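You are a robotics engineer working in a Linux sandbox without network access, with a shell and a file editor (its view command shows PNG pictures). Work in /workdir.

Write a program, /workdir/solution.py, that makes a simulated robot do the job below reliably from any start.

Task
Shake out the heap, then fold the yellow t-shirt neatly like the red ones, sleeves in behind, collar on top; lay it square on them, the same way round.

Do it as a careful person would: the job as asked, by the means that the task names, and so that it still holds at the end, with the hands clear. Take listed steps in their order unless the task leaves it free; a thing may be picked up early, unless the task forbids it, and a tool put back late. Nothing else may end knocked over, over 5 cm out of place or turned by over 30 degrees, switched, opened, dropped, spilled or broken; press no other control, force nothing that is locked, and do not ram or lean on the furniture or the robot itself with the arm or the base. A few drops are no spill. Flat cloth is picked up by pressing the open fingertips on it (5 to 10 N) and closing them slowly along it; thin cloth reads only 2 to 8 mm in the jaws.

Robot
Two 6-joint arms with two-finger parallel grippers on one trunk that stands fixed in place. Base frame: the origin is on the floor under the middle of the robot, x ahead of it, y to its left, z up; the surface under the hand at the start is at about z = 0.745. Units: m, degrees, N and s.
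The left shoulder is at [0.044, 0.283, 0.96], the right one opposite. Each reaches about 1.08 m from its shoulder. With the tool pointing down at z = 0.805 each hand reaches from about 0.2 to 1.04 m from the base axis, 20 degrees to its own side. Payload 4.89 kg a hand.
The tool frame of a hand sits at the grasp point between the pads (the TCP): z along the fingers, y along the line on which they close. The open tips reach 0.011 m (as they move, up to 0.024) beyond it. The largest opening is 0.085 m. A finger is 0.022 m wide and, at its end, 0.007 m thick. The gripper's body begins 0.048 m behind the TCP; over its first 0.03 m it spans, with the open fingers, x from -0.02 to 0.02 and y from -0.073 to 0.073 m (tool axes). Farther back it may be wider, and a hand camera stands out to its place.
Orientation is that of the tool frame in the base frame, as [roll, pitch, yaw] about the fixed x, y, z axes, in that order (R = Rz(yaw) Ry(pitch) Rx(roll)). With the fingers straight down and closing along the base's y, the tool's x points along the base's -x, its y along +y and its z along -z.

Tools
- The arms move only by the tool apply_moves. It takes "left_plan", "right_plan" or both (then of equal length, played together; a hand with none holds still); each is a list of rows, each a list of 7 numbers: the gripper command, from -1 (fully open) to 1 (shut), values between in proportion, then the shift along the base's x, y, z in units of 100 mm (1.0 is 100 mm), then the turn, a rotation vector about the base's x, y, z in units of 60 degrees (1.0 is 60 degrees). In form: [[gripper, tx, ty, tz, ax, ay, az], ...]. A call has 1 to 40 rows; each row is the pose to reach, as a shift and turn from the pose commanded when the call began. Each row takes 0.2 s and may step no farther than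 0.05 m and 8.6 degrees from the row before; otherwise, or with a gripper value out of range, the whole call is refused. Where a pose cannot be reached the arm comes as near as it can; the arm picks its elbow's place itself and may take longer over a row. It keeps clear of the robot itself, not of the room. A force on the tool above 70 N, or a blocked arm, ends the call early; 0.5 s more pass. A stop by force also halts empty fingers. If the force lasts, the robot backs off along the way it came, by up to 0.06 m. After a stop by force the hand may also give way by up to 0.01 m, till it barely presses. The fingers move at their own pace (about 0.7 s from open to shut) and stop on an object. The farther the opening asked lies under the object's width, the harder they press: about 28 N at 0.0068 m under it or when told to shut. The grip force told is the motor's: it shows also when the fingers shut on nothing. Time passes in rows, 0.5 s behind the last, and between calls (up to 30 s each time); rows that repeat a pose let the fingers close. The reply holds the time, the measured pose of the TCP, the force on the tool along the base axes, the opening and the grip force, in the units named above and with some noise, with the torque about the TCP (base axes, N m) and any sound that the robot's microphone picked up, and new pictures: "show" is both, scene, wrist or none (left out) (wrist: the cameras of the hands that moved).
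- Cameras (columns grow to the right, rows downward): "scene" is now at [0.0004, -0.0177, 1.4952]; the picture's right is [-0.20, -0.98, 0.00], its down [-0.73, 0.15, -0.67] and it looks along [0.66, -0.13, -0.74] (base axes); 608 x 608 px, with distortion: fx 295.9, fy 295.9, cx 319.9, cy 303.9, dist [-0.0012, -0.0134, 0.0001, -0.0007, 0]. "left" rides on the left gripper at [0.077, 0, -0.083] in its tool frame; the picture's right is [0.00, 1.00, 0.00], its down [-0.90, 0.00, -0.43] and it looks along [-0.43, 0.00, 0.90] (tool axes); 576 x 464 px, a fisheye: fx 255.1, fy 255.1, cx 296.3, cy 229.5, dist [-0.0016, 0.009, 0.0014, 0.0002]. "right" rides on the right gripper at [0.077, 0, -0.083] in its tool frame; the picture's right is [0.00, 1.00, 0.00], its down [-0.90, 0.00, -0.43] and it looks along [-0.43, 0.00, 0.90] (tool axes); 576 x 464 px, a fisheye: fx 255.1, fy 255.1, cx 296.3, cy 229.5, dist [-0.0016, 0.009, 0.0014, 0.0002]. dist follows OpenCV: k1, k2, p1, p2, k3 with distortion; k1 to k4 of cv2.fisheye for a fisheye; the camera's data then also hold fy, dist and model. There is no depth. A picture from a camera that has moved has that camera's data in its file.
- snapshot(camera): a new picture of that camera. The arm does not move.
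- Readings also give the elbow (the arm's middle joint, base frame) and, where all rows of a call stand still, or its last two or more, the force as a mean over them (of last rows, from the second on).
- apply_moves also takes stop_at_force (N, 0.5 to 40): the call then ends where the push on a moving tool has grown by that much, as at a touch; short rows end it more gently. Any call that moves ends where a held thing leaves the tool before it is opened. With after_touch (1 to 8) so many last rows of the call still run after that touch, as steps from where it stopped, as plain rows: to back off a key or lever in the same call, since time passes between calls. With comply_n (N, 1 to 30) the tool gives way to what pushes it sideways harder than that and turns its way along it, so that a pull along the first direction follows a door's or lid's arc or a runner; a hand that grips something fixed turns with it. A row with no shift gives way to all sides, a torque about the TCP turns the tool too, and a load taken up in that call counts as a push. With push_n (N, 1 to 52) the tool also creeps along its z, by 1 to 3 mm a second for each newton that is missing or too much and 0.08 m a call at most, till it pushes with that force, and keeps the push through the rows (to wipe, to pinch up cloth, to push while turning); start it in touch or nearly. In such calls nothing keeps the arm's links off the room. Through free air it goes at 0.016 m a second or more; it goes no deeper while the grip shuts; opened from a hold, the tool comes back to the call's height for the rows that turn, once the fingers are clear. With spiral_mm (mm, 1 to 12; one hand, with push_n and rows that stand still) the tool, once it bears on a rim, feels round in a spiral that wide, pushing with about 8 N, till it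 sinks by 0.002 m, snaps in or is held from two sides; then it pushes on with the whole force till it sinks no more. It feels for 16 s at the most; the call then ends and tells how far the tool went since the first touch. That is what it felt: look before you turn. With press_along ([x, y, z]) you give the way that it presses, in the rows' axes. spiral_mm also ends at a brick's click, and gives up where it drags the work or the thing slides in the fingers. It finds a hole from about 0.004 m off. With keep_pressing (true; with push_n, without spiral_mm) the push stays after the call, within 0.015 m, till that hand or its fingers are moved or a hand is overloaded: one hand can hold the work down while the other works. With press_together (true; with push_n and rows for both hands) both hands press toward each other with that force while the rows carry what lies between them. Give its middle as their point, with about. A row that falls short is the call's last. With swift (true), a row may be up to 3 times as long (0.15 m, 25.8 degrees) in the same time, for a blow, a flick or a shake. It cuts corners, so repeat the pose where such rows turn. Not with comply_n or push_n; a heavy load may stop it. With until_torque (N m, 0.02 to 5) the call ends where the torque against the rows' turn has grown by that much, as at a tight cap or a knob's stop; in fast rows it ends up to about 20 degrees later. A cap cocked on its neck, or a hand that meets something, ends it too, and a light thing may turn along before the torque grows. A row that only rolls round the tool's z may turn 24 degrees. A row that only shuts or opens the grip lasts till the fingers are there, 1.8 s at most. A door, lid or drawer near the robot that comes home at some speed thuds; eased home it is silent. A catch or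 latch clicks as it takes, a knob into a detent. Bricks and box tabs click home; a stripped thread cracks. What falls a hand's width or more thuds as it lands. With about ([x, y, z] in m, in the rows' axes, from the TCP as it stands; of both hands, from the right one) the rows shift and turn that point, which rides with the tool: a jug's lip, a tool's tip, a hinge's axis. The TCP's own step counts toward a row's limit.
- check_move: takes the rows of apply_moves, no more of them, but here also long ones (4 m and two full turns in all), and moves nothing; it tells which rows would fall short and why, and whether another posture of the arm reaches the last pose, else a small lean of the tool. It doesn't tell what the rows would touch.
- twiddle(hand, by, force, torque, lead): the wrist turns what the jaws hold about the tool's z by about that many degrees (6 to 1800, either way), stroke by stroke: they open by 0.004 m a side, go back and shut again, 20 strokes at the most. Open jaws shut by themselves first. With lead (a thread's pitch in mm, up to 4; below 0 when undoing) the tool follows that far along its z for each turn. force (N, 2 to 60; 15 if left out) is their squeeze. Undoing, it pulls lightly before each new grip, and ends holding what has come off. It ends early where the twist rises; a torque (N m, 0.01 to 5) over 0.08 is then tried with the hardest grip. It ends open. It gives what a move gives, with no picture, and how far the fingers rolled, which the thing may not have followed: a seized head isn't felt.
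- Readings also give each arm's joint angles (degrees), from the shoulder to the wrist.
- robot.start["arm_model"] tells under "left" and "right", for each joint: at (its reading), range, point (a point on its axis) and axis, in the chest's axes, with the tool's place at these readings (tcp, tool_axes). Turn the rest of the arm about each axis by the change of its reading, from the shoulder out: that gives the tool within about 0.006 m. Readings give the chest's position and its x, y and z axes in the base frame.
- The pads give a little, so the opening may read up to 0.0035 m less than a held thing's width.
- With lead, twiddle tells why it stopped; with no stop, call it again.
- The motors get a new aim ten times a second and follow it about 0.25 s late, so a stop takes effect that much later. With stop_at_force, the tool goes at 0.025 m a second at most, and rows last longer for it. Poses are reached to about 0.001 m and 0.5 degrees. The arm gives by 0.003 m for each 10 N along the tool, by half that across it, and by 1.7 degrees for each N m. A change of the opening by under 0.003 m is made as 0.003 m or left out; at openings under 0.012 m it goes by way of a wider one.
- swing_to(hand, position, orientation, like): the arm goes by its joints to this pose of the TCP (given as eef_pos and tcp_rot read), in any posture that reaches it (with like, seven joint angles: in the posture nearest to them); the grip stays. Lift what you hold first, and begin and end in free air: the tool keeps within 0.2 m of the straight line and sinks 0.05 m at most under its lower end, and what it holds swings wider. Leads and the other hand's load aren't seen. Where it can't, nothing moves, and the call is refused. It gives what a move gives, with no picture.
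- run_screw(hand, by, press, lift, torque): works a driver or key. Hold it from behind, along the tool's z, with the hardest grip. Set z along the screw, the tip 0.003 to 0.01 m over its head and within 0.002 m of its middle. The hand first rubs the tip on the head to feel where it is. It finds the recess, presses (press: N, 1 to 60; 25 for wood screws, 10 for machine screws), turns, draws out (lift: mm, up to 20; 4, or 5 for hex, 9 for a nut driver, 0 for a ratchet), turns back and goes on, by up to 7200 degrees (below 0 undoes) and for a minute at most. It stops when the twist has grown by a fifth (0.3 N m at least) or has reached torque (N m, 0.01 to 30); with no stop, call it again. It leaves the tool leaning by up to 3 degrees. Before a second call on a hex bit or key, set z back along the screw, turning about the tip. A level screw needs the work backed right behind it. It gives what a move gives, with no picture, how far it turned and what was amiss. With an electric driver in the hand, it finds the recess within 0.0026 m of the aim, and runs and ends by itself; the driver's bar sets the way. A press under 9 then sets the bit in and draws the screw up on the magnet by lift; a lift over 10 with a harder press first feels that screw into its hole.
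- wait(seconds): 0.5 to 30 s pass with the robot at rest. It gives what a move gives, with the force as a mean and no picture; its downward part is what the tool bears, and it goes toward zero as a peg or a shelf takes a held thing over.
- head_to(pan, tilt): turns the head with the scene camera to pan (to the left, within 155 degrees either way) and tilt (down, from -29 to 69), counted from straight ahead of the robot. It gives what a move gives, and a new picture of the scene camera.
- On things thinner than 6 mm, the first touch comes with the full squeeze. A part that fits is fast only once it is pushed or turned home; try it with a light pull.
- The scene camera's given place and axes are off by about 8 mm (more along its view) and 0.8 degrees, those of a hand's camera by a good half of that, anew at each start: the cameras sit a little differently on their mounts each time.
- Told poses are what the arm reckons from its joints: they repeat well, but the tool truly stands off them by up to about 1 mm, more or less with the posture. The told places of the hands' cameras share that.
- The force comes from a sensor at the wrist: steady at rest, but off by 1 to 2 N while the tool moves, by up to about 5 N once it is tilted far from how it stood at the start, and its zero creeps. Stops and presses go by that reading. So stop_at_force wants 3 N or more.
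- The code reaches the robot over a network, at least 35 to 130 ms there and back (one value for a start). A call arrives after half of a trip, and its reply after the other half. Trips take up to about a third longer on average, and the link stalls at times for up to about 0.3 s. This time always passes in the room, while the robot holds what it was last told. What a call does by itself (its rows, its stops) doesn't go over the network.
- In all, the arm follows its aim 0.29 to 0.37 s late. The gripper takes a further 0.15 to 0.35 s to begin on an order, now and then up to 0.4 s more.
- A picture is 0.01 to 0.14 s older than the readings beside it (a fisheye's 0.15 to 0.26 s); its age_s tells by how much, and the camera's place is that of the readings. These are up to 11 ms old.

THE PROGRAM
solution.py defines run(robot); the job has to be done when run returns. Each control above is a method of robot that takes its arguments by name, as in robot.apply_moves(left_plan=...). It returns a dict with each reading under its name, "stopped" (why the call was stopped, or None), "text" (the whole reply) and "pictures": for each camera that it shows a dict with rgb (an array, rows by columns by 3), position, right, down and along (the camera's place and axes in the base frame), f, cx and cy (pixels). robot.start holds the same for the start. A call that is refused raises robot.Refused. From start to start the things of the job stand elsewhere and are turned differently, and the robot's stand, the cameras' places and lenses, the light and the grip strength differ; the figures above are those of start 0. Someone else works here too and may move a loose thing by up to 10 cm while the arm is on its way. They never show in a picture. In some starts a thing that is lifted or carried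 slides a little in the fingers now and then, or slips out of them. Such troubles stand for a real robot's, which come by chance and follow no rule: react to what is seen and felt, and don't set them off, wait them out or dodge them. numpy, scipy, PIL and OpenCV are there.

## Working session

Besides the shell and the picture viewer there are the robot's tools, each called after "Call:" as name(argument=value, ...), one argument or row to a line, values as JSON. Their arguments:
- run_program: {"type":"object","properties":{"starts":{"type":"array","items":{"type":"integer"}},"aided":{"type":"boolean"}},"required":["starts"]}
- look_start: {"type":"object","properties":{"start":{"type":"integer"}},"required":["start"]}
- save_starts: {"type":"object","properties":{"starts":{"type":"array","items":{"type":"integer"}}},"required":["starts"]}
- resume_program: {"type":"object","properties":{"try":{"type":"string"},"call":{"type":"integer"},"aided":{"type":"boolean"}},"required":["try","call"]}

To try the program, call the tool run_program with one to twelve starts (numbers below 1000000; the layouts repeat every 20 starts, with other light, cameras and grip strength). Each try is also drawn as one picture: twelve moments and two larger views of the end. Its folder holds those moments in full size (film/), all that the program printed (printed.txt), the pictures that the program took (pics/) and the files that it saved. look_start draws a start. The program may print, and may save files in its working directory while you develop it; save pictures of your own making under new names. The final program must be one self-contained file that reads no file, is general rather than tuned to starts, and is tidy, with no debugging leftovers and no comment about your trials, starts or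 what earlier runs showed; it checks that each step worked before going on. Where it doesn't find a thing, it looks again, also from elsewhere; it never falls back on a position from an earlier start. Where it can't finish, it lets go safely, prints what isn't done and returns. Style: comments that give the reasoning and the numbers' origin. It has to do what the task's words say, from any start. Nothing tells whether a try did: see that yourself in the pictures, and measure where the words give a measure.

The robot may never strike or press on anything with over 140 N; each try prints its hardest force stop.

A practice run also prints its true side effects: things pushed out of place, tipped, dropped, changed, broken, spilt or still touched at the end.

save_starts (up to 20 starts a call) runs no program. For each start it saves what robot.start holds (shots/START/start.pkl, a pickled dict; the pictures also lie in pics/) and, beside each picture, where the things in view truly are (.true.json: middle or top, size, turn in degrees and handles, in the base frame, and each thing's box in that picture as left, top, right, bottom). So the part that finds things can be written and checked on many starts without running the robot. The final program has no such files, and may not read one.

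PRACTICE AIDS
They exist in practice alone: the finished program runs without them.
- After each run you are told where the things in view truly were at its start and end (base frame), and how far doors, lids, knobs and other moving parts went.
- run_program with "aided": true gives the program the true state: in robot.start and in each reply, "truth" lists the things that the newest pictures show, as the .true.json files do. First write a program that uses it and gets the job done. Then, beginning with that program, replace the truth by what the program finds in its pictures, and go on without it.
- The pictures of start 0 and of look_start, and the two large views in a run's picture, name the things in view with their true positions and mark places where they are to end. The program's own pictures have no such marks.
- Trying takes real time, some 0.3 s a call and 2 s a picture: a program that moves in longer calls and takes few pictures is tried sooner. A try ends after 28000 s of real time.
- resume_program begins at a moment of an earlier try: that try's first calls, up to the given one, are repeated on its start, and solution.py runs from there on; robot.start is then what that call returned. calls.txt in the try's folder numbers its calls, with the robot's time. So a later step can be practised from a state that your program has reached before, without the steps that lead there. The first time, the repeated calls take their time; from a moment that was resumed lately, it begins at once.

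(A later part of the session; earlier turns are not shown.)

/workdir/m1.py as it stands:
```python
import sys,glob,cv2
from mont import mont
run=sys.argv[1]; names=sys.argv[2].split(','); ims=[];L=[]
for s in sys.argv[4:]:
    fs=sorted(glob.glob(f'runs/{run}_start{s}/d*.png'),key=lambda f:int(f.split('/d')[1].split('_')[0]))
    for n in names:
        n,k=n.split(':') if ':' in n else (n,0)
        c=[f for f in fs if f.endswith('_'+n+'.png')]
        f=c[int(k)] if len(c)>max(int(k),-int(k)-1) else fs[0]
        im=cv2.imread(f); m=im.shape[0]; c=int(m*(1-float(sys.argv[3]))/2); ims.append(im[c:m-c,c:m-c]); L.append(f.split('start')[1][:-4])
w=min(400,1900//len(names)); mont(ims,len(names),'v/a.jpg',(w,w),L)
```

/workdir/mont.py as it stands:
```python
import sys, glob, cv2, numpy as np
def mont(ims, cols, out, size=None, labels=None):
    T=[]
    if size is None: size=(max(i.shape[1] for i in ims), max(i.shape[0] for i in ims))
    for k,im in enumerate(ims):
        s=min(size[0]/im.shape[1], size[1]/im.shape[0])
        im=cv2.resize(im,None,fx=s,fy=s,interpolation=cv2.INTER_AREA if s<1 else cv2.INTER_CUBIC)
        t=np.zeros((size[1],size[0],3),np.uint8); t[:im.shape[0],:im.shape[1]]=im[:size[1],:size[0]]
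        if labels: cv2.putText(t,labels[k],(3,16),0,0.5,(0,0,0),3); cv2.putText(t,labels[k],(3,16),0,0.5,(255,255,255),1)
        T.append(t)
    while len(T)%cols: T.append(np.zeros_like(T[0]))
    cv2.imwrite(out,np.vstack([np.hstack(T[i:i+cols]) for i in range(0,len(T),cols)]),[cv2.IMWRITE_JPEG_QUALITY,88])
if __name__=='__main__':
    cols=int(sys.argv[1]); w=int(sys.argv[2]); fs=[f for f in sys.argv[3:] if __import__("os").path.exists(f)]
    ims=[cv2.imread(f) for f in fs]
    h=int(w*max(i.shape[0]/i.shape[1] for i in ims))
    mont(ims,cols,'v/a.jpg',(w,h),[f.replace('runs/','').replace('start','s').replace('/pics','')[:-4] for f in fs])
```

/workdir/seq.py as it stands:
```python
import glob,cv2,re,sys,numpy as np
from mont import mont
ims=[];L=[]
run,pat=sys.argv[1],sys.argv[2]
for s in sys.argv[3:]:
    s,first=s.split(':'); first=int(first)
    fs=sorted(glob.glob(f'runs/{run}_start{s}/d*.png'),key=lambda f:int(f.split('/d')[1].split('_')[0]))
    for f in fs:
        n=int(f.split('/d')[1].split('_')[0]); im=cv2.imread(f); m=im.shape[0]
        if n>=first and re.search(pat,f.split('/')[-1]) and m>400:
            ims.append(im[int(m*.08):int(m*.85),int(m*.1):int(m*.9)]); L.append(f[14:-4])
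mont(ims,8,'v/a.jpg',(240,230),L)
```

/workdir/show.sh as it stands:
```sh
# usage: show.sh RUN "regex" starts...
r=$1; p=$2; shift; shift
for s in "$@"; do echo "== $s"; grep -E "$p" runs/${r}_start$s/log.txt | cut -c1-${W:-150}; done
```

View /workdir/v/a.jpg

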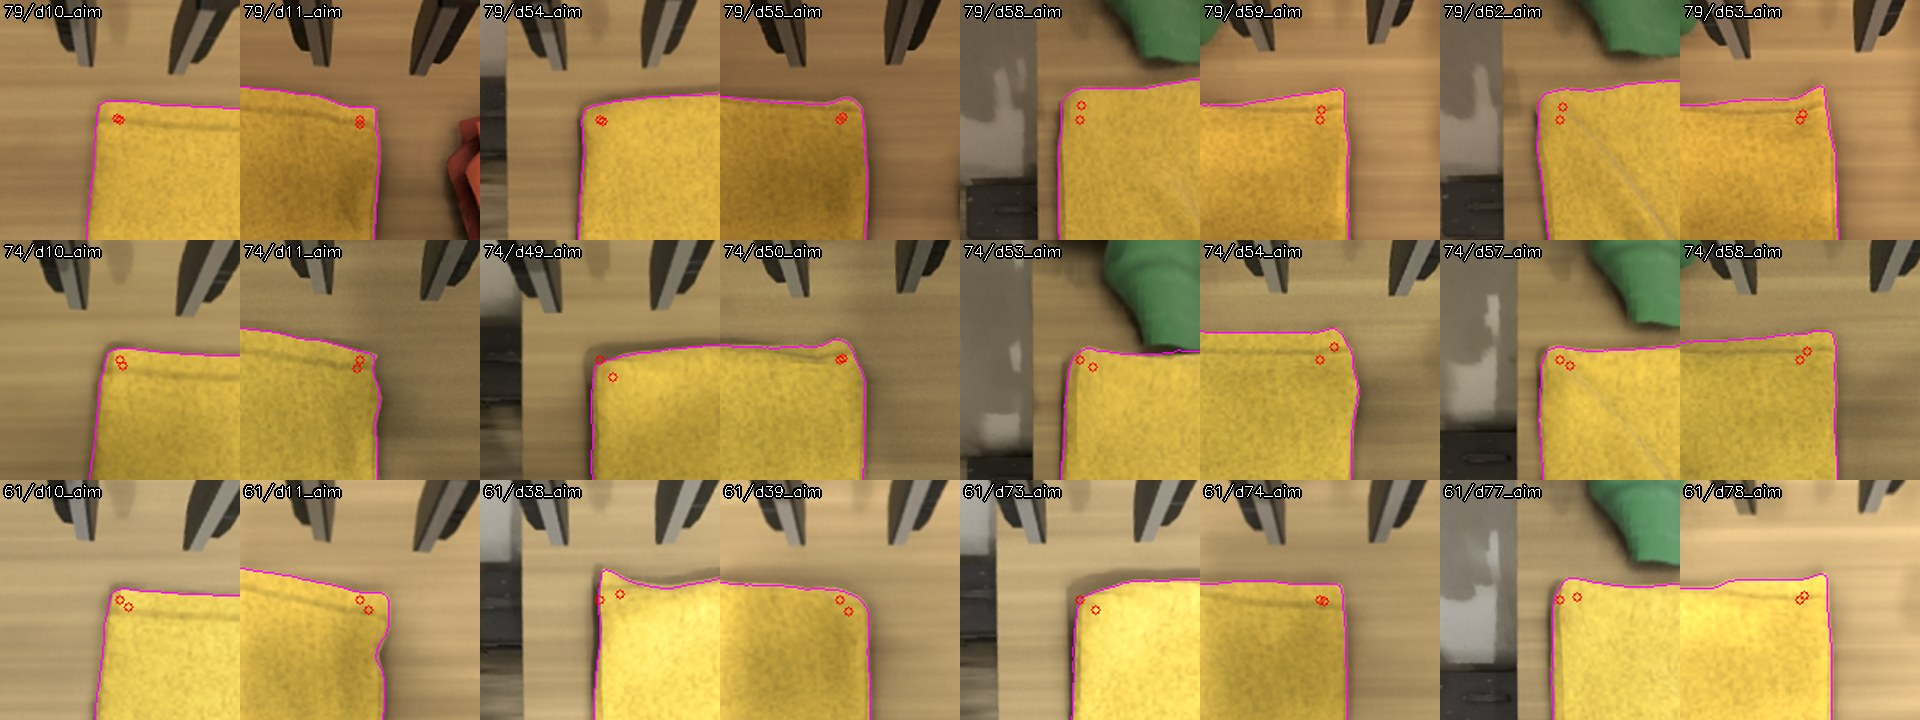

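```bash
cd /workdir; sed -n "/STEP carry 185.7/,/STEP shake_out/p" runs/034_start136/log.txt | grep -v TRUTH | cut -c1-190 | grep -vE "^   mv.*0\.085"; python3 m1.py 034 stack:0,stack:1,stack:2,stack:3,stack:4,stack:5 0.6 136;
```

```text
STEP carry 185.7
packet [0.791, -0.015] -20.522 [0.208, 0.231] out 0.005 fill 0.951 print [0.002, -0.053]
pile [0.97, -0.353] [0.456, 0.89] [0.209, 0.228] [0.006, -0.057]
  landing [0.068, 0.016] -0.0 slant 10.0
  choice 1.146 0.723 ['left', 'right'] {'lspan': (0.6, 9)} skew 0.0
   mv66 t=199.5 r=867 16 ('l', [0.6605, -0.0153, 0.8454], [3, -4], [0.0, -0.5, 0.0], 0.0401) ('r', [0.7795, -0.1465, 0.8452], [-7, 7], [0.1, -0.7, -0.7], 0.0401)   RED [0.968, -0.348]
  aim [0.003, 0.009]
  aim [0.002, -0.001]
   mv67 t=200.8 r=871 2 ('l', [0.6623, -0.0065, 0.8009], [3, -4], [0.1, -0.3, 0.3], 0.0401) ('r', [0.7816, -0.1475, 0.8018], [-7, 7], [-0.4, -0.2, -0.7], 0.0401)   RED [0.968, -0.348]
   mv68 t=202.7 r=889 2 ('l', [0.6625, -0.0068, 0.7743], [3, -4], [-0.9, -0.1, 6.7], 0.0408) ('r', [0.7818, -0.147, 0.7742], [-7, 7], [-0.7, -0.2, 3.5], 0.0405)   RED [0.968, -0.348]
   mv69 t=204.9 r=917 1 ('l', [0.6639, -0.0061, 0.7758], [3, -4], [0.8, 0.1, 9.2], 0.0068) ('r', [0.7818, -0.1467, 0.7755], [-7, 7], [-0.2, 1.0, 7.4], 0.0088)   RED [0.968, -0.348]
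   mv70 t=209.8 r=986 19 ('l', [0.8525, -0.1395, 1.0239], [30, -17], [2.6, -2.7, -0.9], 0.0054) ('r', [1.0198, -0.2084, 1.0524], [33, 33], [-0.2, -1.2, -1.6], 0.0075)   RED [0.968, -0.348]
   mv71 t=213.1 r=1022 7 ('l', [0.8338, -0.1961, 0.9436], [30, -17], [2.2, -2.5, -0.4], 0.0054) ('r', [1.002, -0.2655, 0.9654], [22, 12], [0.6, -0.4, -0.9], 0.0068)   RED [0.968, -0.348]
   mv72 t=216.2 r=1073 11 ('l', [0.7913, -0.3275, 0.816], [18, -43], [1.3, -2.3, 0.2], 0.0054) ('r', [0.9547, -0.4261, 0.8249], [6, 6], [0.5, 1.1, 1.4], 0.0068)   RED [0.968, -0.348]
   mv73 t=218.5 r=1096 1 ('l', [0.7911, -0.3276, 0.8156], [18, -43], [0.6, -2.3, -0.2], 0.0255) ('r', [0.9544, -0.4273, 0.8238], [6, 6], [0.1, 0.2, 0.4], 0.0248)   RED [0.968, -0.348]
   strain 0.791 3 {'lspan': (0.8, 0)}
   mv74 t=219.9 r=1107 3 ('l', [0.7655, -0.3721, 0.8486], [22, -54], [1.0, -2.2, -0.8], 0.0255) ('r', [0.9293, -0.4743, 0.8592], [6, 6], [0.0, -0.6, -1.1], 0.0248)   RED [0.968, -0.348]
STEP square_up 219.9
tracked [0.968, -0.352] [0.456, 0.89]
packet [0.926, -0.314] 5.865 [0.206, 0.221] out 0.005 fill 0.934 print [0.018, -0.061]
  off 0.068 [0.055, 0.015]
  choice 23.135 11.584 ['right'] {'rspan': (11.6, 0)} skew 0.0
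  choice 6.436 3.069 ['right'] {'rspan': (3.1, 0)} skew 0.0
  choice 0.76 0.109 ['right'] {} skew 0.0
   mv76 t=231.1 r=1120 24 ('r', [1.0012, -0.3632, 0.8793], [17, 30], [0.6, -0.5, -1.0], 0.05)   RED [0.968, -0.348]
  aim [-0.003, 0.001]
   mv77 t=232.1 r=1124 1 ('r', [1.0007, -0.3631, 0.8393], [13, 33], [0.3, -1.1, -1.2], 0.05)   RED [0.968, -0.348]
   mv78 t=234.2 r=1145 2 ('r', [1.0012, -0.3629, 0.8202], [13, 33], [0.9, -1.4, 2.5], 0.05) stopped in row 2 (right hand): the force on the tool changed by as much as was asked; the commande
   mv79 t=235.3 r=1158 2 ('r', [0.9895, -0.3591, 0.8194], [13, 33], [1.7, -1.7, 0.4], 0.0503)   RED [0.968, -0.348]
   mv80 t=238.1 r=1197 1 ('r', [0.9896, -0.3591, 0.8213], [13, 33], [-1.5, -1.0, 4.9], 0.0048)   RED [0.968, -0.348]
  hitch 0.005
SETBACK square_up Setback('the pinch has not taken all the layers')
   mv81 t=239.0 r=1213 1 ('r', [0.9895, -0.3591, 0.8214], [13, 33], [-1.7, -1.2, 4.8], 0.0048)   RED [0.968, -0.348]
   mv82 t=241.4 r=1247 1 ('l', [0.393, 0.0968, 1.0934], [6, -6], [0.1, -0.8, -0.2], 0.0394) ('r', [0.9887, -0.3592, 0.8222], [13, 33], [1.1, -1.6, -0.9], 0.0394)   RED [0.968, -0.348]
   mv83 t=242.8 r=1258 3 ('l', [0.3931, 0.0968, 1.0933], [6, -6], [0.2, -0.6, 0.0], 0.0394) ('r', [0.9894, -0.3583, 0.9237], [13, 33], [0.5, -1.7, -1.8], 0.0394)   RED [0.968, -0.348]
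STEP square_up 242.8
tracked [0.967, -0.354] [0.456, 0.89]
packet [0.925, -0.316] 6.574 [0.204, 0.22] out 0.004 fill 0.933 print [0.017, -0.06]
  off 0.071 [0.055, 0.014]
  choice 23.717 11.881 ['right'] {'rspan': (11.9, 0)} skew 0.0
  choice 6.682 3.197 ['right'] {'rspan': (3.2, 0)} skew 0.0
  choice 0.788 0.122 ['right'] {} skew 0.0
   mv85 t=254.3 r=1270 24 ('r', [0.9997, -0.3618, 0.8777], [17, 30], [0.7, -1.4, -1.7], 0.0503)   RED [0.968, -0.348]
  aim [-0.005, 0.002]
   mv86 t=255.3 r=1274 1 ('r', [0.9976, -0.3601, 0.8386], [12, 33], [0.1, -1.3, -1.5], 0.0503)   RED [0.968, -0.348]
   mv87 t=257.2 r=1293 2 ('r', [0.9977, -0.3602, 0.8196], [12, 33], [0.6, -0.8, 1.5], 0.0503) stopped in row 2 (right hand): the force on the tool changed by as much as was asked; the comman
   mv88 t=258.4 r=1308 2 ('r', [0.9857, -0.3564, 0.819], [12, 33], [1.5, -1.7, 0.9], 0.0503)   RED [0.968, -0.348]
   mv89 t=264.1 r=1393 1 ('r', [0.9854, -0.3567, 0.8208], [12, 33], [-1.1, -1.7, 2.5], 0.0075)   RED [0.968, -0.348]
  hitch 0.008
  tow [-0.053, -0.02] -6.574 -0.016 -0.003 [0.031, -0.039]
   mv90 t=266.1 r=1426 6 ('r', [1.026, -0.3996, 0.826], [17, 30], [-0.2, -0.7, -0.3], 0.0068)   RED [0.98, -0.358]
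   mv91 t=267.5 r=1444 1 ('r', [1.0264, -0.3996, 0.826], [17, 30], [1.1, -1.3, -1.0], 0.0449)   RED [0.98, -0.358]
   mv92 t=269.2 r=1464 4 ('r', [1.059, -0.4197, 0.8552], [33, 33], [0.5, -1.8, -1.3], 0.0449)   RED [0.98, -0.358]
tracked [0.977, -0.361] [0.479, 0.878]
packet [0.959, -0.341] 2.538 [0.221, 0.225] out 0.005 fill 0.958 print [0.009, -0.061]
  off 0.037 [0.026, 0.009]
  choice 31.86 15.978 ['right'] {'rspan': (16.0, 0)} skew 0.0
  choice 11.562 5.672 ['right'] {'rspan': (5.7, 0)} skew 0.0
  choice 2.503 1.009 ['right'] {'rspan': (1.0, 0)} skew 0.0
   mv94 t=282.6 r=1487 27 ('r', [1.0304, -0.4046, 0.8746], [33, 33], [-0.1, -1.2, -0.5], 0.05)   RED [0.98, -0.358]
  aim [0.002, -0.001]
   mv95 t=284.0 r=1491 2 ('r', [1.037, -0.4063, 0.838], [18, 36], [0.7, -1.4, -1.0], 0.05)   RED [0.98, -0.358]
   mv96 t=286.0 r=1514 2 ('r', [1.0372, -0.4061, 0.819], [17, 36], [0.7, -1.5, 1.5], 0.05) stopped in row 2 (right hand): the force on the tool changed by as much as was asked; the commanded
   mv97 t=287.0 r=1524 1 ('r', [1.0372, -0.4061, 0.8189], [17, 36], [0.5, -1.4, 1.7], 0.05)   RED [0.98, -0.358]
   mv98 t=288.0 r=1534 1 ('r', [1.0372, -0.4061, 0.8185], [17, 36], [0.7, -1.8, 2.9], 0.05)   RED [0.98, -0.358]
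   mv99 t=289.4 r=1553 2 ('r', [1.0272, -0.4014, 0.817], [17, 36], [2.1, -1.2, 1.0], 0.0513)   RED [0.979, -0.358]
   mv100 t=291.4 r=1582 1 ('r', [1.0261, -0.4014, 0.8194], [17, 36], [-2.6, -0.6, 5.4], 0.0044)   RED [0.98, -0.358]
  hitch 0.004
SETBACK square_up Setback('the pinch has not taken all the layers')
   mv101 t=292.7 r=1603 3 ('r', [1.0201, -0.4003, 0.8189], [33, 33], [-3.4, -1.9, 8.2], 0.0044)   RED [0.98, -0.358]
   mv102 t=295.8 r=1644 1 ('l', [0.3952, 0.0948, 1.0936], [0, 0], [-0.3, 0.0, -0.3], 0.0401) ('r', [1.0192, -0.4007, 0.8223], [33, 33], [1.8, -1.3, 1.7], 0.0408)   RED [0.98, -0.358]
   mv103 t=297.2 r=1657 3 ('l', [0.3952, 0.0949, 1.0936], [0, 0], [0.0, 0.1, -0.2], 0.0401) ('r', [1.0203, -0.3995, 0.9206], [33, 33], [0.8, -1.6, -1.5], 0.0405)   RED [0.98, -0.358]
STEP square_up 297.2
tracked [0.976, -0.363] [0.479, 0.878]
packet [0.958, -0.344] 2.022 [0.218, 0.223] out 0.006 fill 0.954 print [0.009, -0.061]
  off 0.033 [0.025, 0.008]
  choice 29.922 14.999 ['right'] {'rspan': (15.0, 0)} skew 0.0
  choice 10.453 5.107 ['right'] {'rspan': (5.1, 0)} skew 0.0
  choice 2.069 0.784 ['right'] {'rspan': (0.8, 0)} skew 0.0
   mv105 t=310.1 r=1670 27 ('r', [1.0266, -0.4094, 0.8747], [33, 33], [1.2, -1.1, -0.4], 0.0503)   RED [0.98, -0.358]
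  aim [-0.006, 0.003]
   mv106 t=311.6 r=1673 2 ('r', [1.0259, -0.4077, 0.837], [18, 36], [0.6, -1.9, -0.8], 0.0503)   RED [0.98, -0.358]
   mv107 t=313.6 r=1692 2 ('r', [1.026, -0.4083, 0.8181], [18, 35], [0.2, -0.5, 1.7], 0.0503) stopped in row 2 (right hand): the force on the tool changed by as much as was asked; the comman
   mv108 t=314.5 r=1702 1 ('r', [1.0259, -0.4084, 0.8178], [18, 35], [-0.1, 0.1, 2.5], 0.0503)   RED [0.98, -0.358]
   mv109 t=315.7 r=1715 2 ('r', [1.0157, -0.4026, 0.8167], [18, 35], [1.9, -1.7, 1.5], 0.0513)   RED [0.98, -0.358]
   mv110 t=318.5 r=1752 1 ('r', [1.0155, -0.4024, 0.8184], [18, 35], [-0.2, -1.4, 4.4], 0.0051)   RED [0.98, -0.358]
  hitch 0.005
  tow [-0.025, -0.009] -2.022 -0.007 -0.011 [0.006, -0.015]
   mv111 t=320.2 r=1775 5 ('r', [1.0264, -0.4199, 0.8229], [33, 33], [0.5, -0.3, -0.6], 0.0051)   RED [0.98, -0.358]
   mv112 t=321.8 r=1796 1 ('r', [1.0265, -0.4203, 0.8228], [33, 33], [1.4, -1.6, 0.4], 0.0449)   RED [0.98, -0.358]
   mv113 t=323.1 r=1812 3 ('r', [1.0626, -0.4431, 0.8512], [41, 41], [0.0, -1.1, -1.0], 0.0452)   RED [0.98, -0.358]
tracked [0.977, -0.361] [0.479, 0.878]
packet [0.977, -0.354] 0.546 [0.229, 0.228] out 0.005 fill 0.95 print [0.004, -0.063]
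  off 0.015 [0.004, 0.007]
STEP pat_flat 330.1
  choice 0.093 0.0 ['right'] {} skew 0.0
   mv115 t=334.1 r=1837 14 ('r', [0.8818, -0.3996, 0.8378], [0, 0], [-0.5, 0.0, 0.3], 0.0354)   RED [0.98, -0.358]
   mv116 t=336.8 r=1865 1 ('r', [0.8826, -0.3995, 0.8166], [0, 0], [-0.7, 1.3, 2.8], 0.0405) stopped in row 1 (right hand): the force on the tool changed by as much as was asked; the command
   mv117 t=339.2 r=1882 7 ('r', [0.9894, -0.4597, 0.8376], [13, -7], [-0.7, 0.0, 0.5], 0.0347)   RED [0.98, -0.358]
   mv118 t=341.2 r=1904 1 ('r', [0.99, -0.4602, 0.8192], [13, -7], [-0.7, 0.0, 4.0], 0.0354) stopped in row 1 (right hand): the force on the tool changed by as much as was asked; the command
   mv119 t=343.2 r=1918 6 ('r', [1.0172, -0.3599, 0.8355], [22, -12], [-0.1, 0.5, 1.1], 0.0347)   RED [0.98, -0.358]
   mv120 t=345.1 r=1940 1 ('r', [1.0177, -0.3597, 0.8208], [22, -12], [-1.1, 0.6, 3.9], 0.0354) stopped in row 1 (right hand): the force on the tool changed by as much as was asked; the comm
   mv121 t=346.9 r=1953 5 ('r', [0.9803, -0.341, 0.8365], [13, -7], [0.3, 0.0, 0.5], 0.0347)   RED [0.98, -0.358]
   mv122 t=349.0 r=1975 1 ('r', [0.9807, -0.3406, 0.8171], [13, -7], [-0.8, 0.5, 3.3], 0.0354) stopped in row 1 (right hand): the force on the tool changed by as much as was asked; the comma
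   mv123 t=350.7 r=1987 5 ('r', [0.9452, -0.3212, 0.8386], [4, -2], [-0.3, -0.1, -0.3], 0.0347)   RED [0.98, -0.358]
   mv124 t=352.9 r=2011 1 ('r', [0.9458, -0.3214, 0.8182], [4, -2], [-0.9, 0.3, 3.6], 0.0347) stopped in row 1 (right hand): the force on the tool changed by as much as was asked; the comman
   mv125 t=354.6 r=2025 5 ('r', [0.9543, -0.2576, 0.8375], [9, -5], [-0.2, -0.7, 0.7], 0.0347)   RED [0.98, -0.358]
   mv126 t=356.7 r=2044 1 ('r', [0.9544, -0.2573, 0.818], [9, -5], [-0.6, -0.2, 3.2], 0.0354) stopped in row 1 (right hand): the force on the tool changed by as much as was asked; the comman
   mv127 t=358.9 r=2060 7 ('r', [1.0589, -0.3149, 0.8322], [35, -19], [-0.5, 0.2, 1.8], 0.0347)   RED [0.98, -0.358]
   mv128 t=360.7 r=2082 1 ('r', [1.0594, -0.3147, 0.8184], [35, -19], [-1.6, 0.0, 4.5], 0.0354) stopped in row 1 (right hand): the force on the tool changed by as much as was asked; the comm
tracked [0.977, -0.357] [0.479, 0.878]
packet [0.973, -0.353] -0.405 [0.226, 0.231] out 0.004 fill 0.953 print [0.003, -0.063]
  off 0.014 [0.005, 0.001]
SETBACK pat_flat Spoilt('forced')
   mv130 t=367.4 r=2102 1 ('l', [0.3952, 0.0949, 1.0936], [0, 0], [-0.4, 0.4, 0.0], 0.0405) ('r', [0.9117, -0.3475, 1.141], [16, 0], [-0.3, -0.6, -0.3], 0.0405)   RED [0.98, -0.358]
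   mv131 t=368.3 r=2103 1 ('l', [0.3952, 0.0949, 1.0936], [0, 0], [-0.4, 0.6, -0.1], 0.0405) ('r', [0.9117, -0.3475, 1.141], [16, 0], [0.0, -0.6, -0.1], 0.0405)   RED [0.98, -0.358]
STEP shake_out 368.3
```

View /workdir/v/a.jpg

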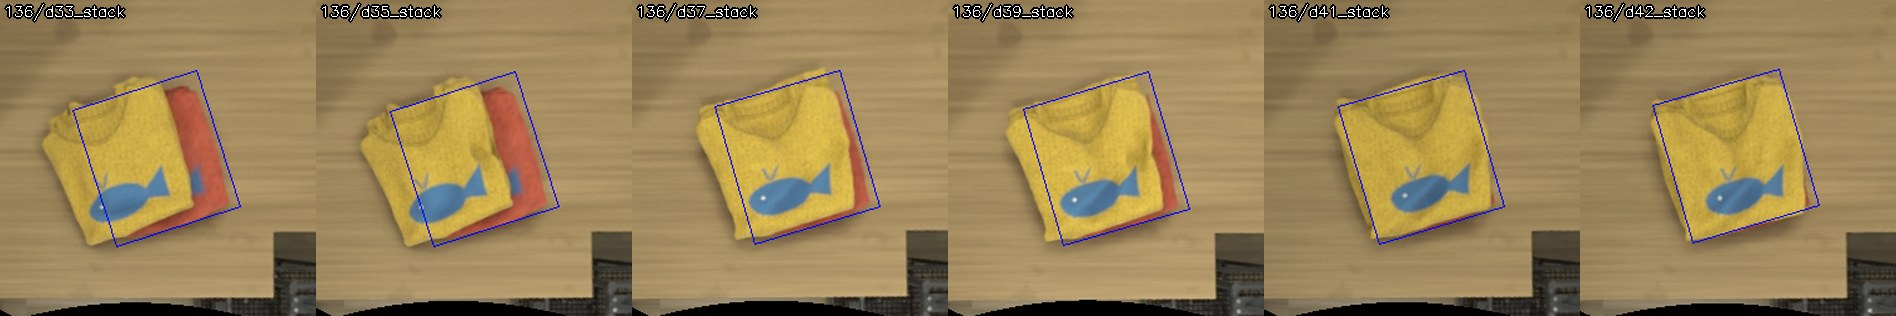

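```bash
cd /workdir; python3 - <<'EOF'
import cv2,glob
from mont import mont
ims=[];L=[]
for s in (115,80,57,209,62):
    f=glob.glob(f'runs/034_start{s}/d*_final.png')[0]; ims.append(cv2.imread(f)); L.append(f[14:-4])
for s in (79,74,68,63):
    fs=sorted(glob.glob(f'runs/034_start{s}/d*_stack.png'))
    for f in fs[-2 if s==79 else -1:]:
        im=cv2.imread(f); m=im.shape[0]; c=int(m*.24); ims.append(im[c:m-c,c:m-c]); L.append(f[14:-4])
mont(ims,5,'v/a.jpg',(380,380),L)
EOF
W=200 sh show.sh 034 "^packet|  off" 79 115 80 57 209 62
```

```text
== 79
packet [0.831, -0.116] -9.226 [0.194, 0.223] out 0.006 fill 1.0 print [0.005, -0.04]
packet [0.704, -0.477] -4.029 [0.212, 0.247] out 0.007 fill 0.865 print [-0.011, -0.062]
  off 0.025 [0.007, 0.007]
packet [0.7, -0.487] 10.021 [0.22, 0.233] out 0.007 fill 0.893 print [0.012, -0.059]
== 115
packet [0.819, -0.171] 14.621 [0.202, 0.232] out 0.009 fill 0.976 print [0.006, -0.046]
packet [0.856, -0.158] 26.551 [0.205, 0.223] out 0.013 fill 0.946 print [0.011, -0.05]
packet [0.678, -0.523] 9.807 [0.187, 0.222] out 0.008 fill 0.933 print [0.017, -0.062]
  off 0.119 [0.091, -0.032]
packet [0.681, -0.61] 4.688 [0.209, 0.223] out 0.019 fill 0.962 print [0.012, -0.064]
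  off 0.029 [0.017, -0.009]
packet [0.682, -0.627] 4.002 [0.217, 0.227] out 0.018 fill 0.944 print [0.016, -0.065]
  off 0.016 [0.002, -0.0]
packet [0.678, -0.628] 3.275 [0.218, 0.229] out 0.013 fill 0.941 print [0.016, -0.065]
  off 0.015 [-0.001, -0.001]
== 80
packet [0.725, -0.084] 12.584 [0.206, 0.225] out 0.009 fill 0.958 print [0.001, -0.056]
packet [0.554, -0.509] 0.588 [0.208, 0.237] out 0.009 fill 0.968 print [0.007, -0.073]
  off 0.013 [-0.004, 0.007]
packet [0.552, -0.506] 0.611 [0.209, 0.24] out 0.01 fill 0.965 print [0.006, -0.072]
  off 0.012 [-0.002, 0.005]
== 57
packet [0.785, -0.207] 4.323 [0.19, 0.226] out 0.004 fill 0.981 print [0.007, -0.052]
packet [0.629, -0.6] 1.345 [0.212, 0.228] out 0.012 fill 0.943 print [0.0, -0.066]
  off 0.033 [0.027, -0.007]
packet [0.631, -0.621] -0.682 [0.218, 0.223] out 0.011 fill 0.94 print [-0.005, -0.063]
  off 0.016 [0.008, -0.001]
packet [0.63, -0.623] -0.818 [0.217, 0.228] out 0.012 fill 0.94 print [-0.003, -0.063]
  off 0.014 [0.006, -0.003]
== 209
packet [0.731, -0.334] -22.554 [0.233, 0.236] out 0.008 fill 0.96 print [0.013, -0.045]
packet [0.577, -0.595] 0.437 [0.234, 0.237] out 0.004 fill 0.957 print [0.013, -0.045]
  off 0.296 [0.283, 0.006]
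packet [0.704, -0.855] -1.064 [0.237, 0.232] out 0.004 fill 0.956 print [0.009, -0.044]
  off 0.022 [-0.006, 0.002]
packet [0.703, -0.856] 0.292 [0.234, 0.233] out 0.005 fill 0.966 print [0.013, -0.043]
  off 0.019 [-0.006, 0.001]
== 62
packet [0.775, -0.141] 27.644 [0.208, 0.24] out 0.002 fill 0.977 print [0.015, -0.06]
packet [0.68, -0.487] 1.723 [0.196, 0.238] out 0.008 fill 0.953 print [0.016, -0.072]
  off 0.055 [0.046, -0.004]
packet [0.664, -0.526] -0.991 [0.229, 0.238] out 0.011 fill 0.941 print [-0.004, -0.07]
  off 0.017 [0.004, -0.001]
packet [0.662, -0.526] -1.496 [0.229, 0.241] out 0.011 fill 0.942 print [-0.003, -0.069]
  off 0.017 [0.003, -0.003]
```

View /workdir/v/a.jpg

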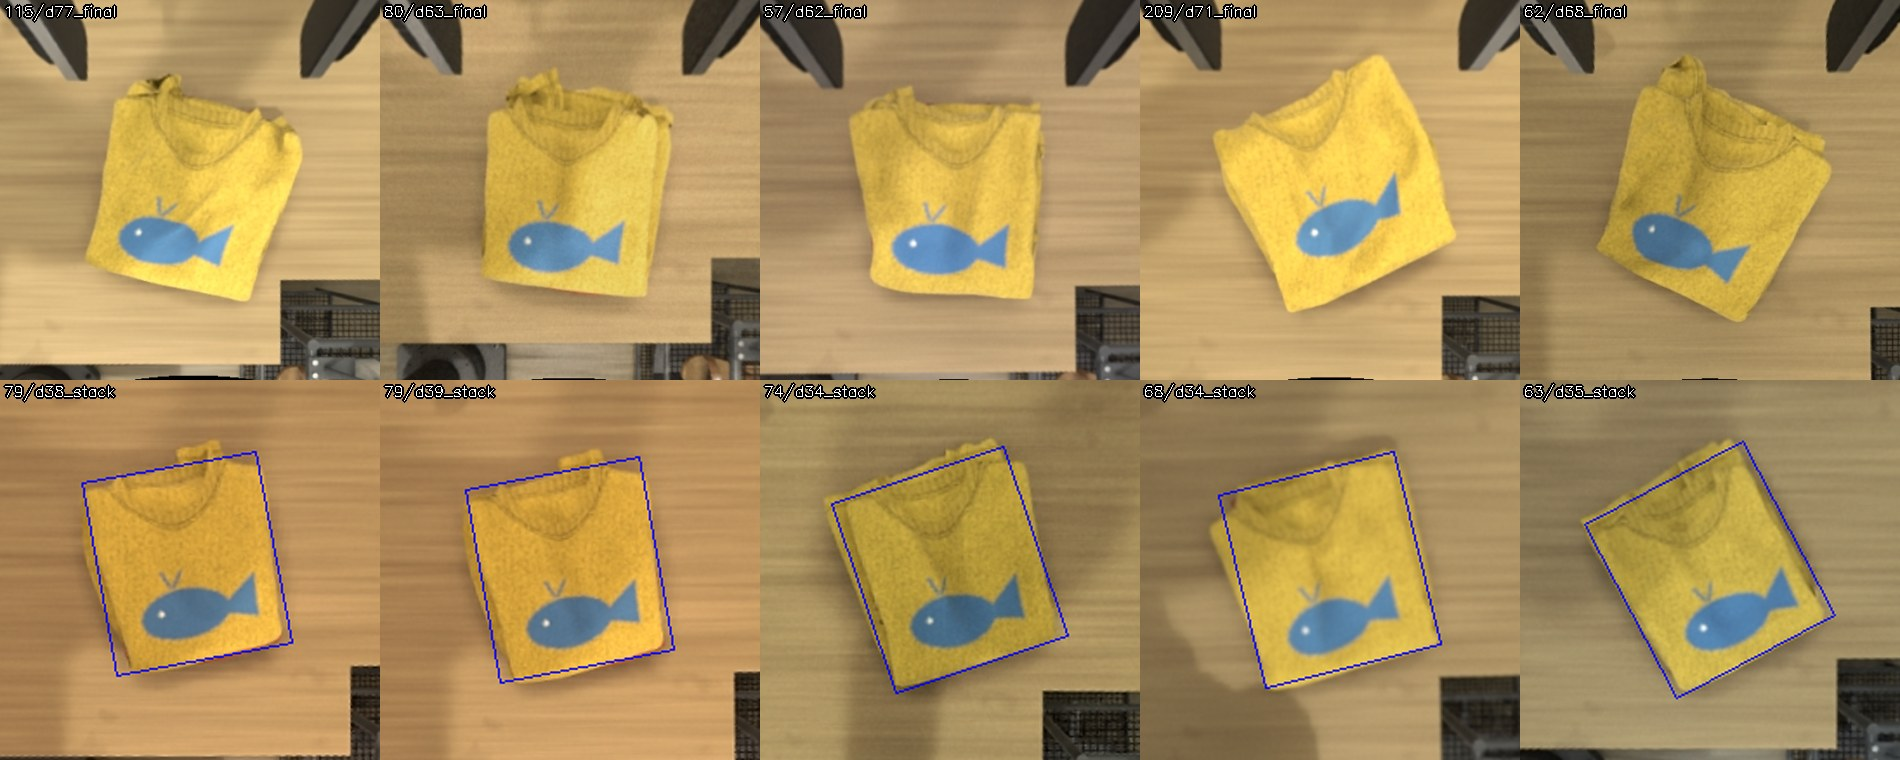

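```bash
cd /workdir; python3 seq.py 034 "shake_out|left\.|lay_flat" 64:18 68:35
```

```text
(no output)
```

View /workdir/v/a.jpg

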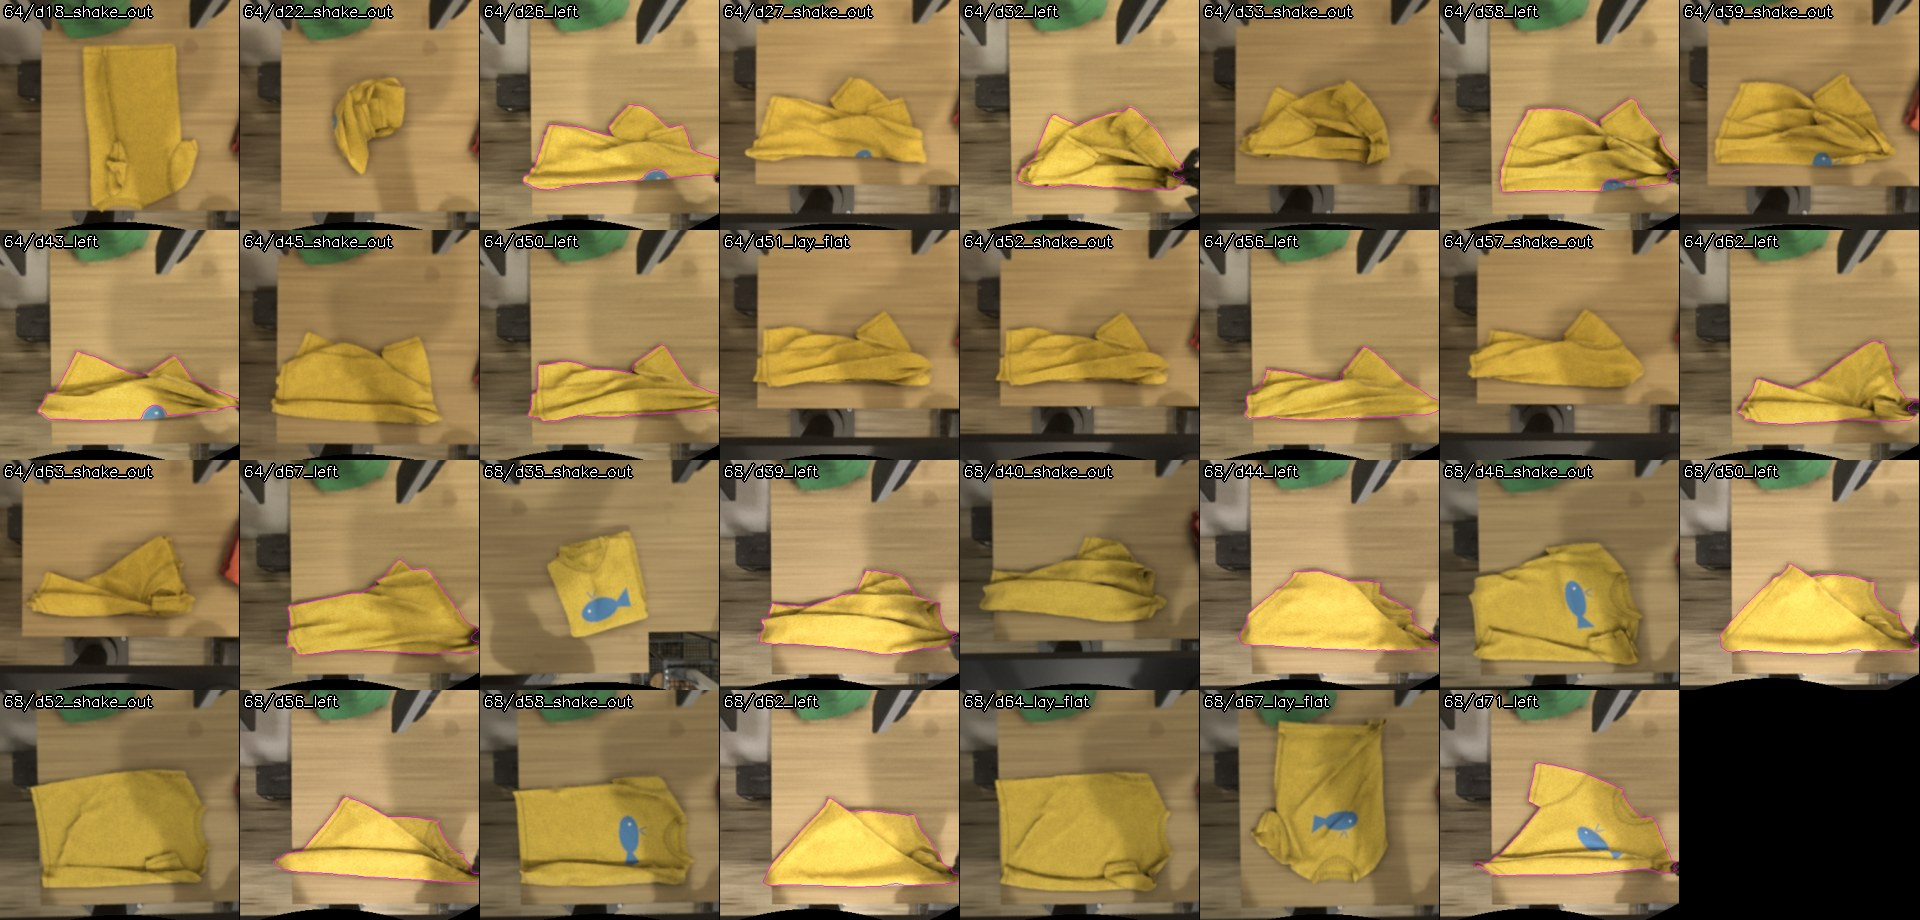

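```bash
cd /workdir; sed -n 186,206p src/f_job.py; sed -n '/^def find_hem/,/^def /p' src/b_see.py; cat dry.py
```

```text
                break
            hands.go([{"left": self.parked("left")}])
        else:
            raise Setback("the shirt's free end is not in view")
        end = end_of(view.xy[view.shirt], -table.v, 0.008)
        hands.pinch(hands.choose([{"left": Grasp(end + 0.014 * table.v, table.u, self.opening(0.036), tip=(-table.v, 0.014, 0.008))}])[0])
        self.spread()
        hands.release(["left"])
        view = self.look_from_left(self.site(0.25, -0.11), 0.285, -table.v, 0.42)
        # Held by a sleeve and the hem's opposite corner, the shirt lets its other sleeve hang near the
        # hand that has the hem. If that is the left one, it changes over, and then both have a sleeve.
        if not find_hem(view) and (end_of(view.xy[view.shirt], table.u) - self.place) @ table.v < 0:
            end, out = self.far_corner(view, -1)
            hands.pinch(hands.choose([{"left": Grasp(end - 0.02 * out, side(out), 0.045, tip=(out, 0.02, 0.02))}])[0])
            self.spread()
        hands.release(sorted(hands.holding))

    def look_from_left(self, p, height, across, half):
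        """A view from the left hand, while the right one holds the shirt."""
        self.hands.go(self.hands.rising(["left"], TOP + 0.11) + [{"left": self.vantage("left", p, height, across)}], show="wrist")
        view = View(self.hands.picture("left"), p + 0.07 * self.table.v, half, 0.002, TOP + 0.004)
def find_hem(view):
    """A straight edge as long as the shirt is wide, with square corners: (corner, corner, way in)."""
    outline = view.outline(opened(view.shirt, 0.004 / view.res))
    corners = np.vstack([cv2.approxPolyDP(outline.astype(np.float32), within, True)[:, 0] for within in (0.01, 0.02)])
    best, hem = 0.9, None
    for a, b in itertools.permutations(np.unique(corners, axis=0).astype(float), 2):
        x, y = Frame(a, -side(b - a)).xy(outline).T
        parts = [(x > 0.03) & (x < dist(a, b) - 0.03) & (abs(y) < 0.03)]
        parts += [(abs(x - end) < 0.04) & (y > 0.02) & (y < 0.13) for end in (0, dist(a, b))]
        if abs(dist(a, b) - WIDTH) > 0.08 or min(map(np.sum, parts)) < 40:
            continue
        edge, *sides = (fit_line(outline[part]) for part in parts)
        if max(abs(d @ edge[1]) for _, d in sides) > 0.3:
            continue
        a, b = (meet(edge, line) for line in sides)
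        axes, length = Frame(a, -side(b - a)), dist(a, b)

        def cloth(xs, ys):
            return view.value(view.shirt, axes.at(np.array(xs)[:, None, None], np.array(ys)[:, None])).mean()

        across, deep = np.linspace(0.02, length - 0.02, 20), np.linspace(0.02, 0.15, 12)
        fit = min(cloth(across, deep), cloth(across[:2], deep), cloth(across[-2:], deep),
                  cloth([0.022, length - 0.022], [0.022]), 1 - cloth(across, [-0.015, -0.03]),
                  1 - cloth([-0.03], deep), 1 - cloth([length + 0.03], deep))
        if fit > best and WIDTH - 0.06 < length < WIDTH + 0.03:      # rumples only shorten it
            best, hem = fit, (a, b, axes.up)
    return hem


def find_side(view, axes, k, reach):
from lib import *
import lib, pickle, sys
Ls=pickle.load(open('layouts.pkl','rb')); Ls[16]=dict(Ls[18],pile=((0.968,-0.348),heading(np.radians(64))))
class R: pass
def rect(x0,x1,y0,y1):
    xs=np.arange(x0,x1,0.002); ys=np.arange(y0,y1,0.002)
    return np.vstack([np.c_[xs,0*xs+y0],np.c_[xs,0*xs+y1],np.c_[0*ys+x0,ys],np.c_[0*ys+x1,ys]])
LOGS=[]
W=lambda F,q:F.at(q[:,:1],q[:,1:])
lib.note=lambda *a: LOGS.append(a)
def job(l):
    r=R(); r.start=pickle.load(open(f'shots/{l}/start.pkl','rb')); s=Job(r); s.table=s.hands.table=Table(Ls[l]['o'],Ls[l]['a'])
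    s.pile=Frame(*Ls[l]['pile'],np.array([.21,.232])); return s
def rep(tag): a=LOGS[-1]; return '%s %.1f %s %s'%(tag,a[2],a[4],a[5]) if a[2]>0.6 or '0.0' not in a[5] else ''
def one(l):
    s=job(l); T=s.table; H=s.hands; t0=time.time(); out=[l,T.o.round(2),round(np.degrees(T.yaw)),T.uv(s.site(0))[1].round(2)]
    co={"left":Grasp(s.site(0.39,-.16),T.v,.035),"right":Grasp(s.site(0.39,.16),T.v,.035)}
    for hem_u in np.arange(.49,.39,-.015):
        g,st=H.choose([co],lambda g:s.lay_steps(g,-T.u,hem_u))
        if H.weigh(s.lay_steps(g,-T.u,hem_u)[-1:])[1]<0.8: break
    out+=['hem',round(hem_u,3),rep('lay')]
    F=s.sheet=Frame(s.site(hem_u+0.012),s.site(0)-s.site(.4))
    room=min(T.uv(F.at(-FOLD_AT_HEM,y))[1] for y in (0,SHOULDER_AT))-0.01
    for pull in np.linspace(0,room,5):
        D=Frame(F.at(-pull,0),F.up)
        spots=[Grasp(D.at(x-0.015,y),D.left,0.035) for x,y in ((WIDTH/2,0.02),(SLEEVE_END,SLEEVE_AT))]
        if H.choose(either_hand(spots),lambda g:s.side_steps(D,1,g))[1]<1: break
    out+=['spull',round(pull,3),rep('side1')]
    spots=[Grasp(F.at(-(x-.0145),y),-F.left,.035) for x,y in ((.215,SLEEVE_AT),(.175,.02))]
    g,st=H.choose(either_hand(spots),lambda g:s.side_steps(F,-1,g,pull)); out+=[rep('side-1')]
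    F=s.sheet=D
    g,st=H.choose(either_hand(corner_grasps(F,W(F,rect(-.107,.107,0,.465)),1,.04,.02,TOP)),lambda g:s.half_steps(g,0.07)[3:]); out+=[rep('half')]
    for pull in (0,.035,.07,.105):
        k,w,c=H.weigh(s.half_steps(g,pull))
        if w<1 and max(np.linalg.norm(q.lean) for q in k[-1].values())<26: break
    out+=['pull',pull,round(w,1),[int(np.linalg.norm(q.lean)) for q in k[-1].values()],dbg_terms(H,k) if w>.6 else '']
    K=Frame(F.at(0,pull+.12),T.u,np.array([.212,.24]))
    co=dict(zip(HANDS,corner_grasps(K,W(K,rect(-.107,.107,-.12,.12)),-1,.04,.017,TOP)))
    S,al=s.landing(K,co['left']); H.choose([co],lambda g:s.peel_steps(K,g)+s.drape_steps(K,S,al,g)); out+=['land',s.pile.xy(S.o).round(3),round(np.degrees(angle(S.up,s.pile.up))),'slant',round(np.degrees(al)),rep('carry'),'t',round(time.time()-t0,1)]
    return ' '.join(str(o) for o in out if not (isinstance(o,str) and not o))
if __name__=='__main__':
    from multiprocessing import Pool
    for r in Pool(2).imap(one,list(map(int,sys.argv[1:]))): print(r)
```

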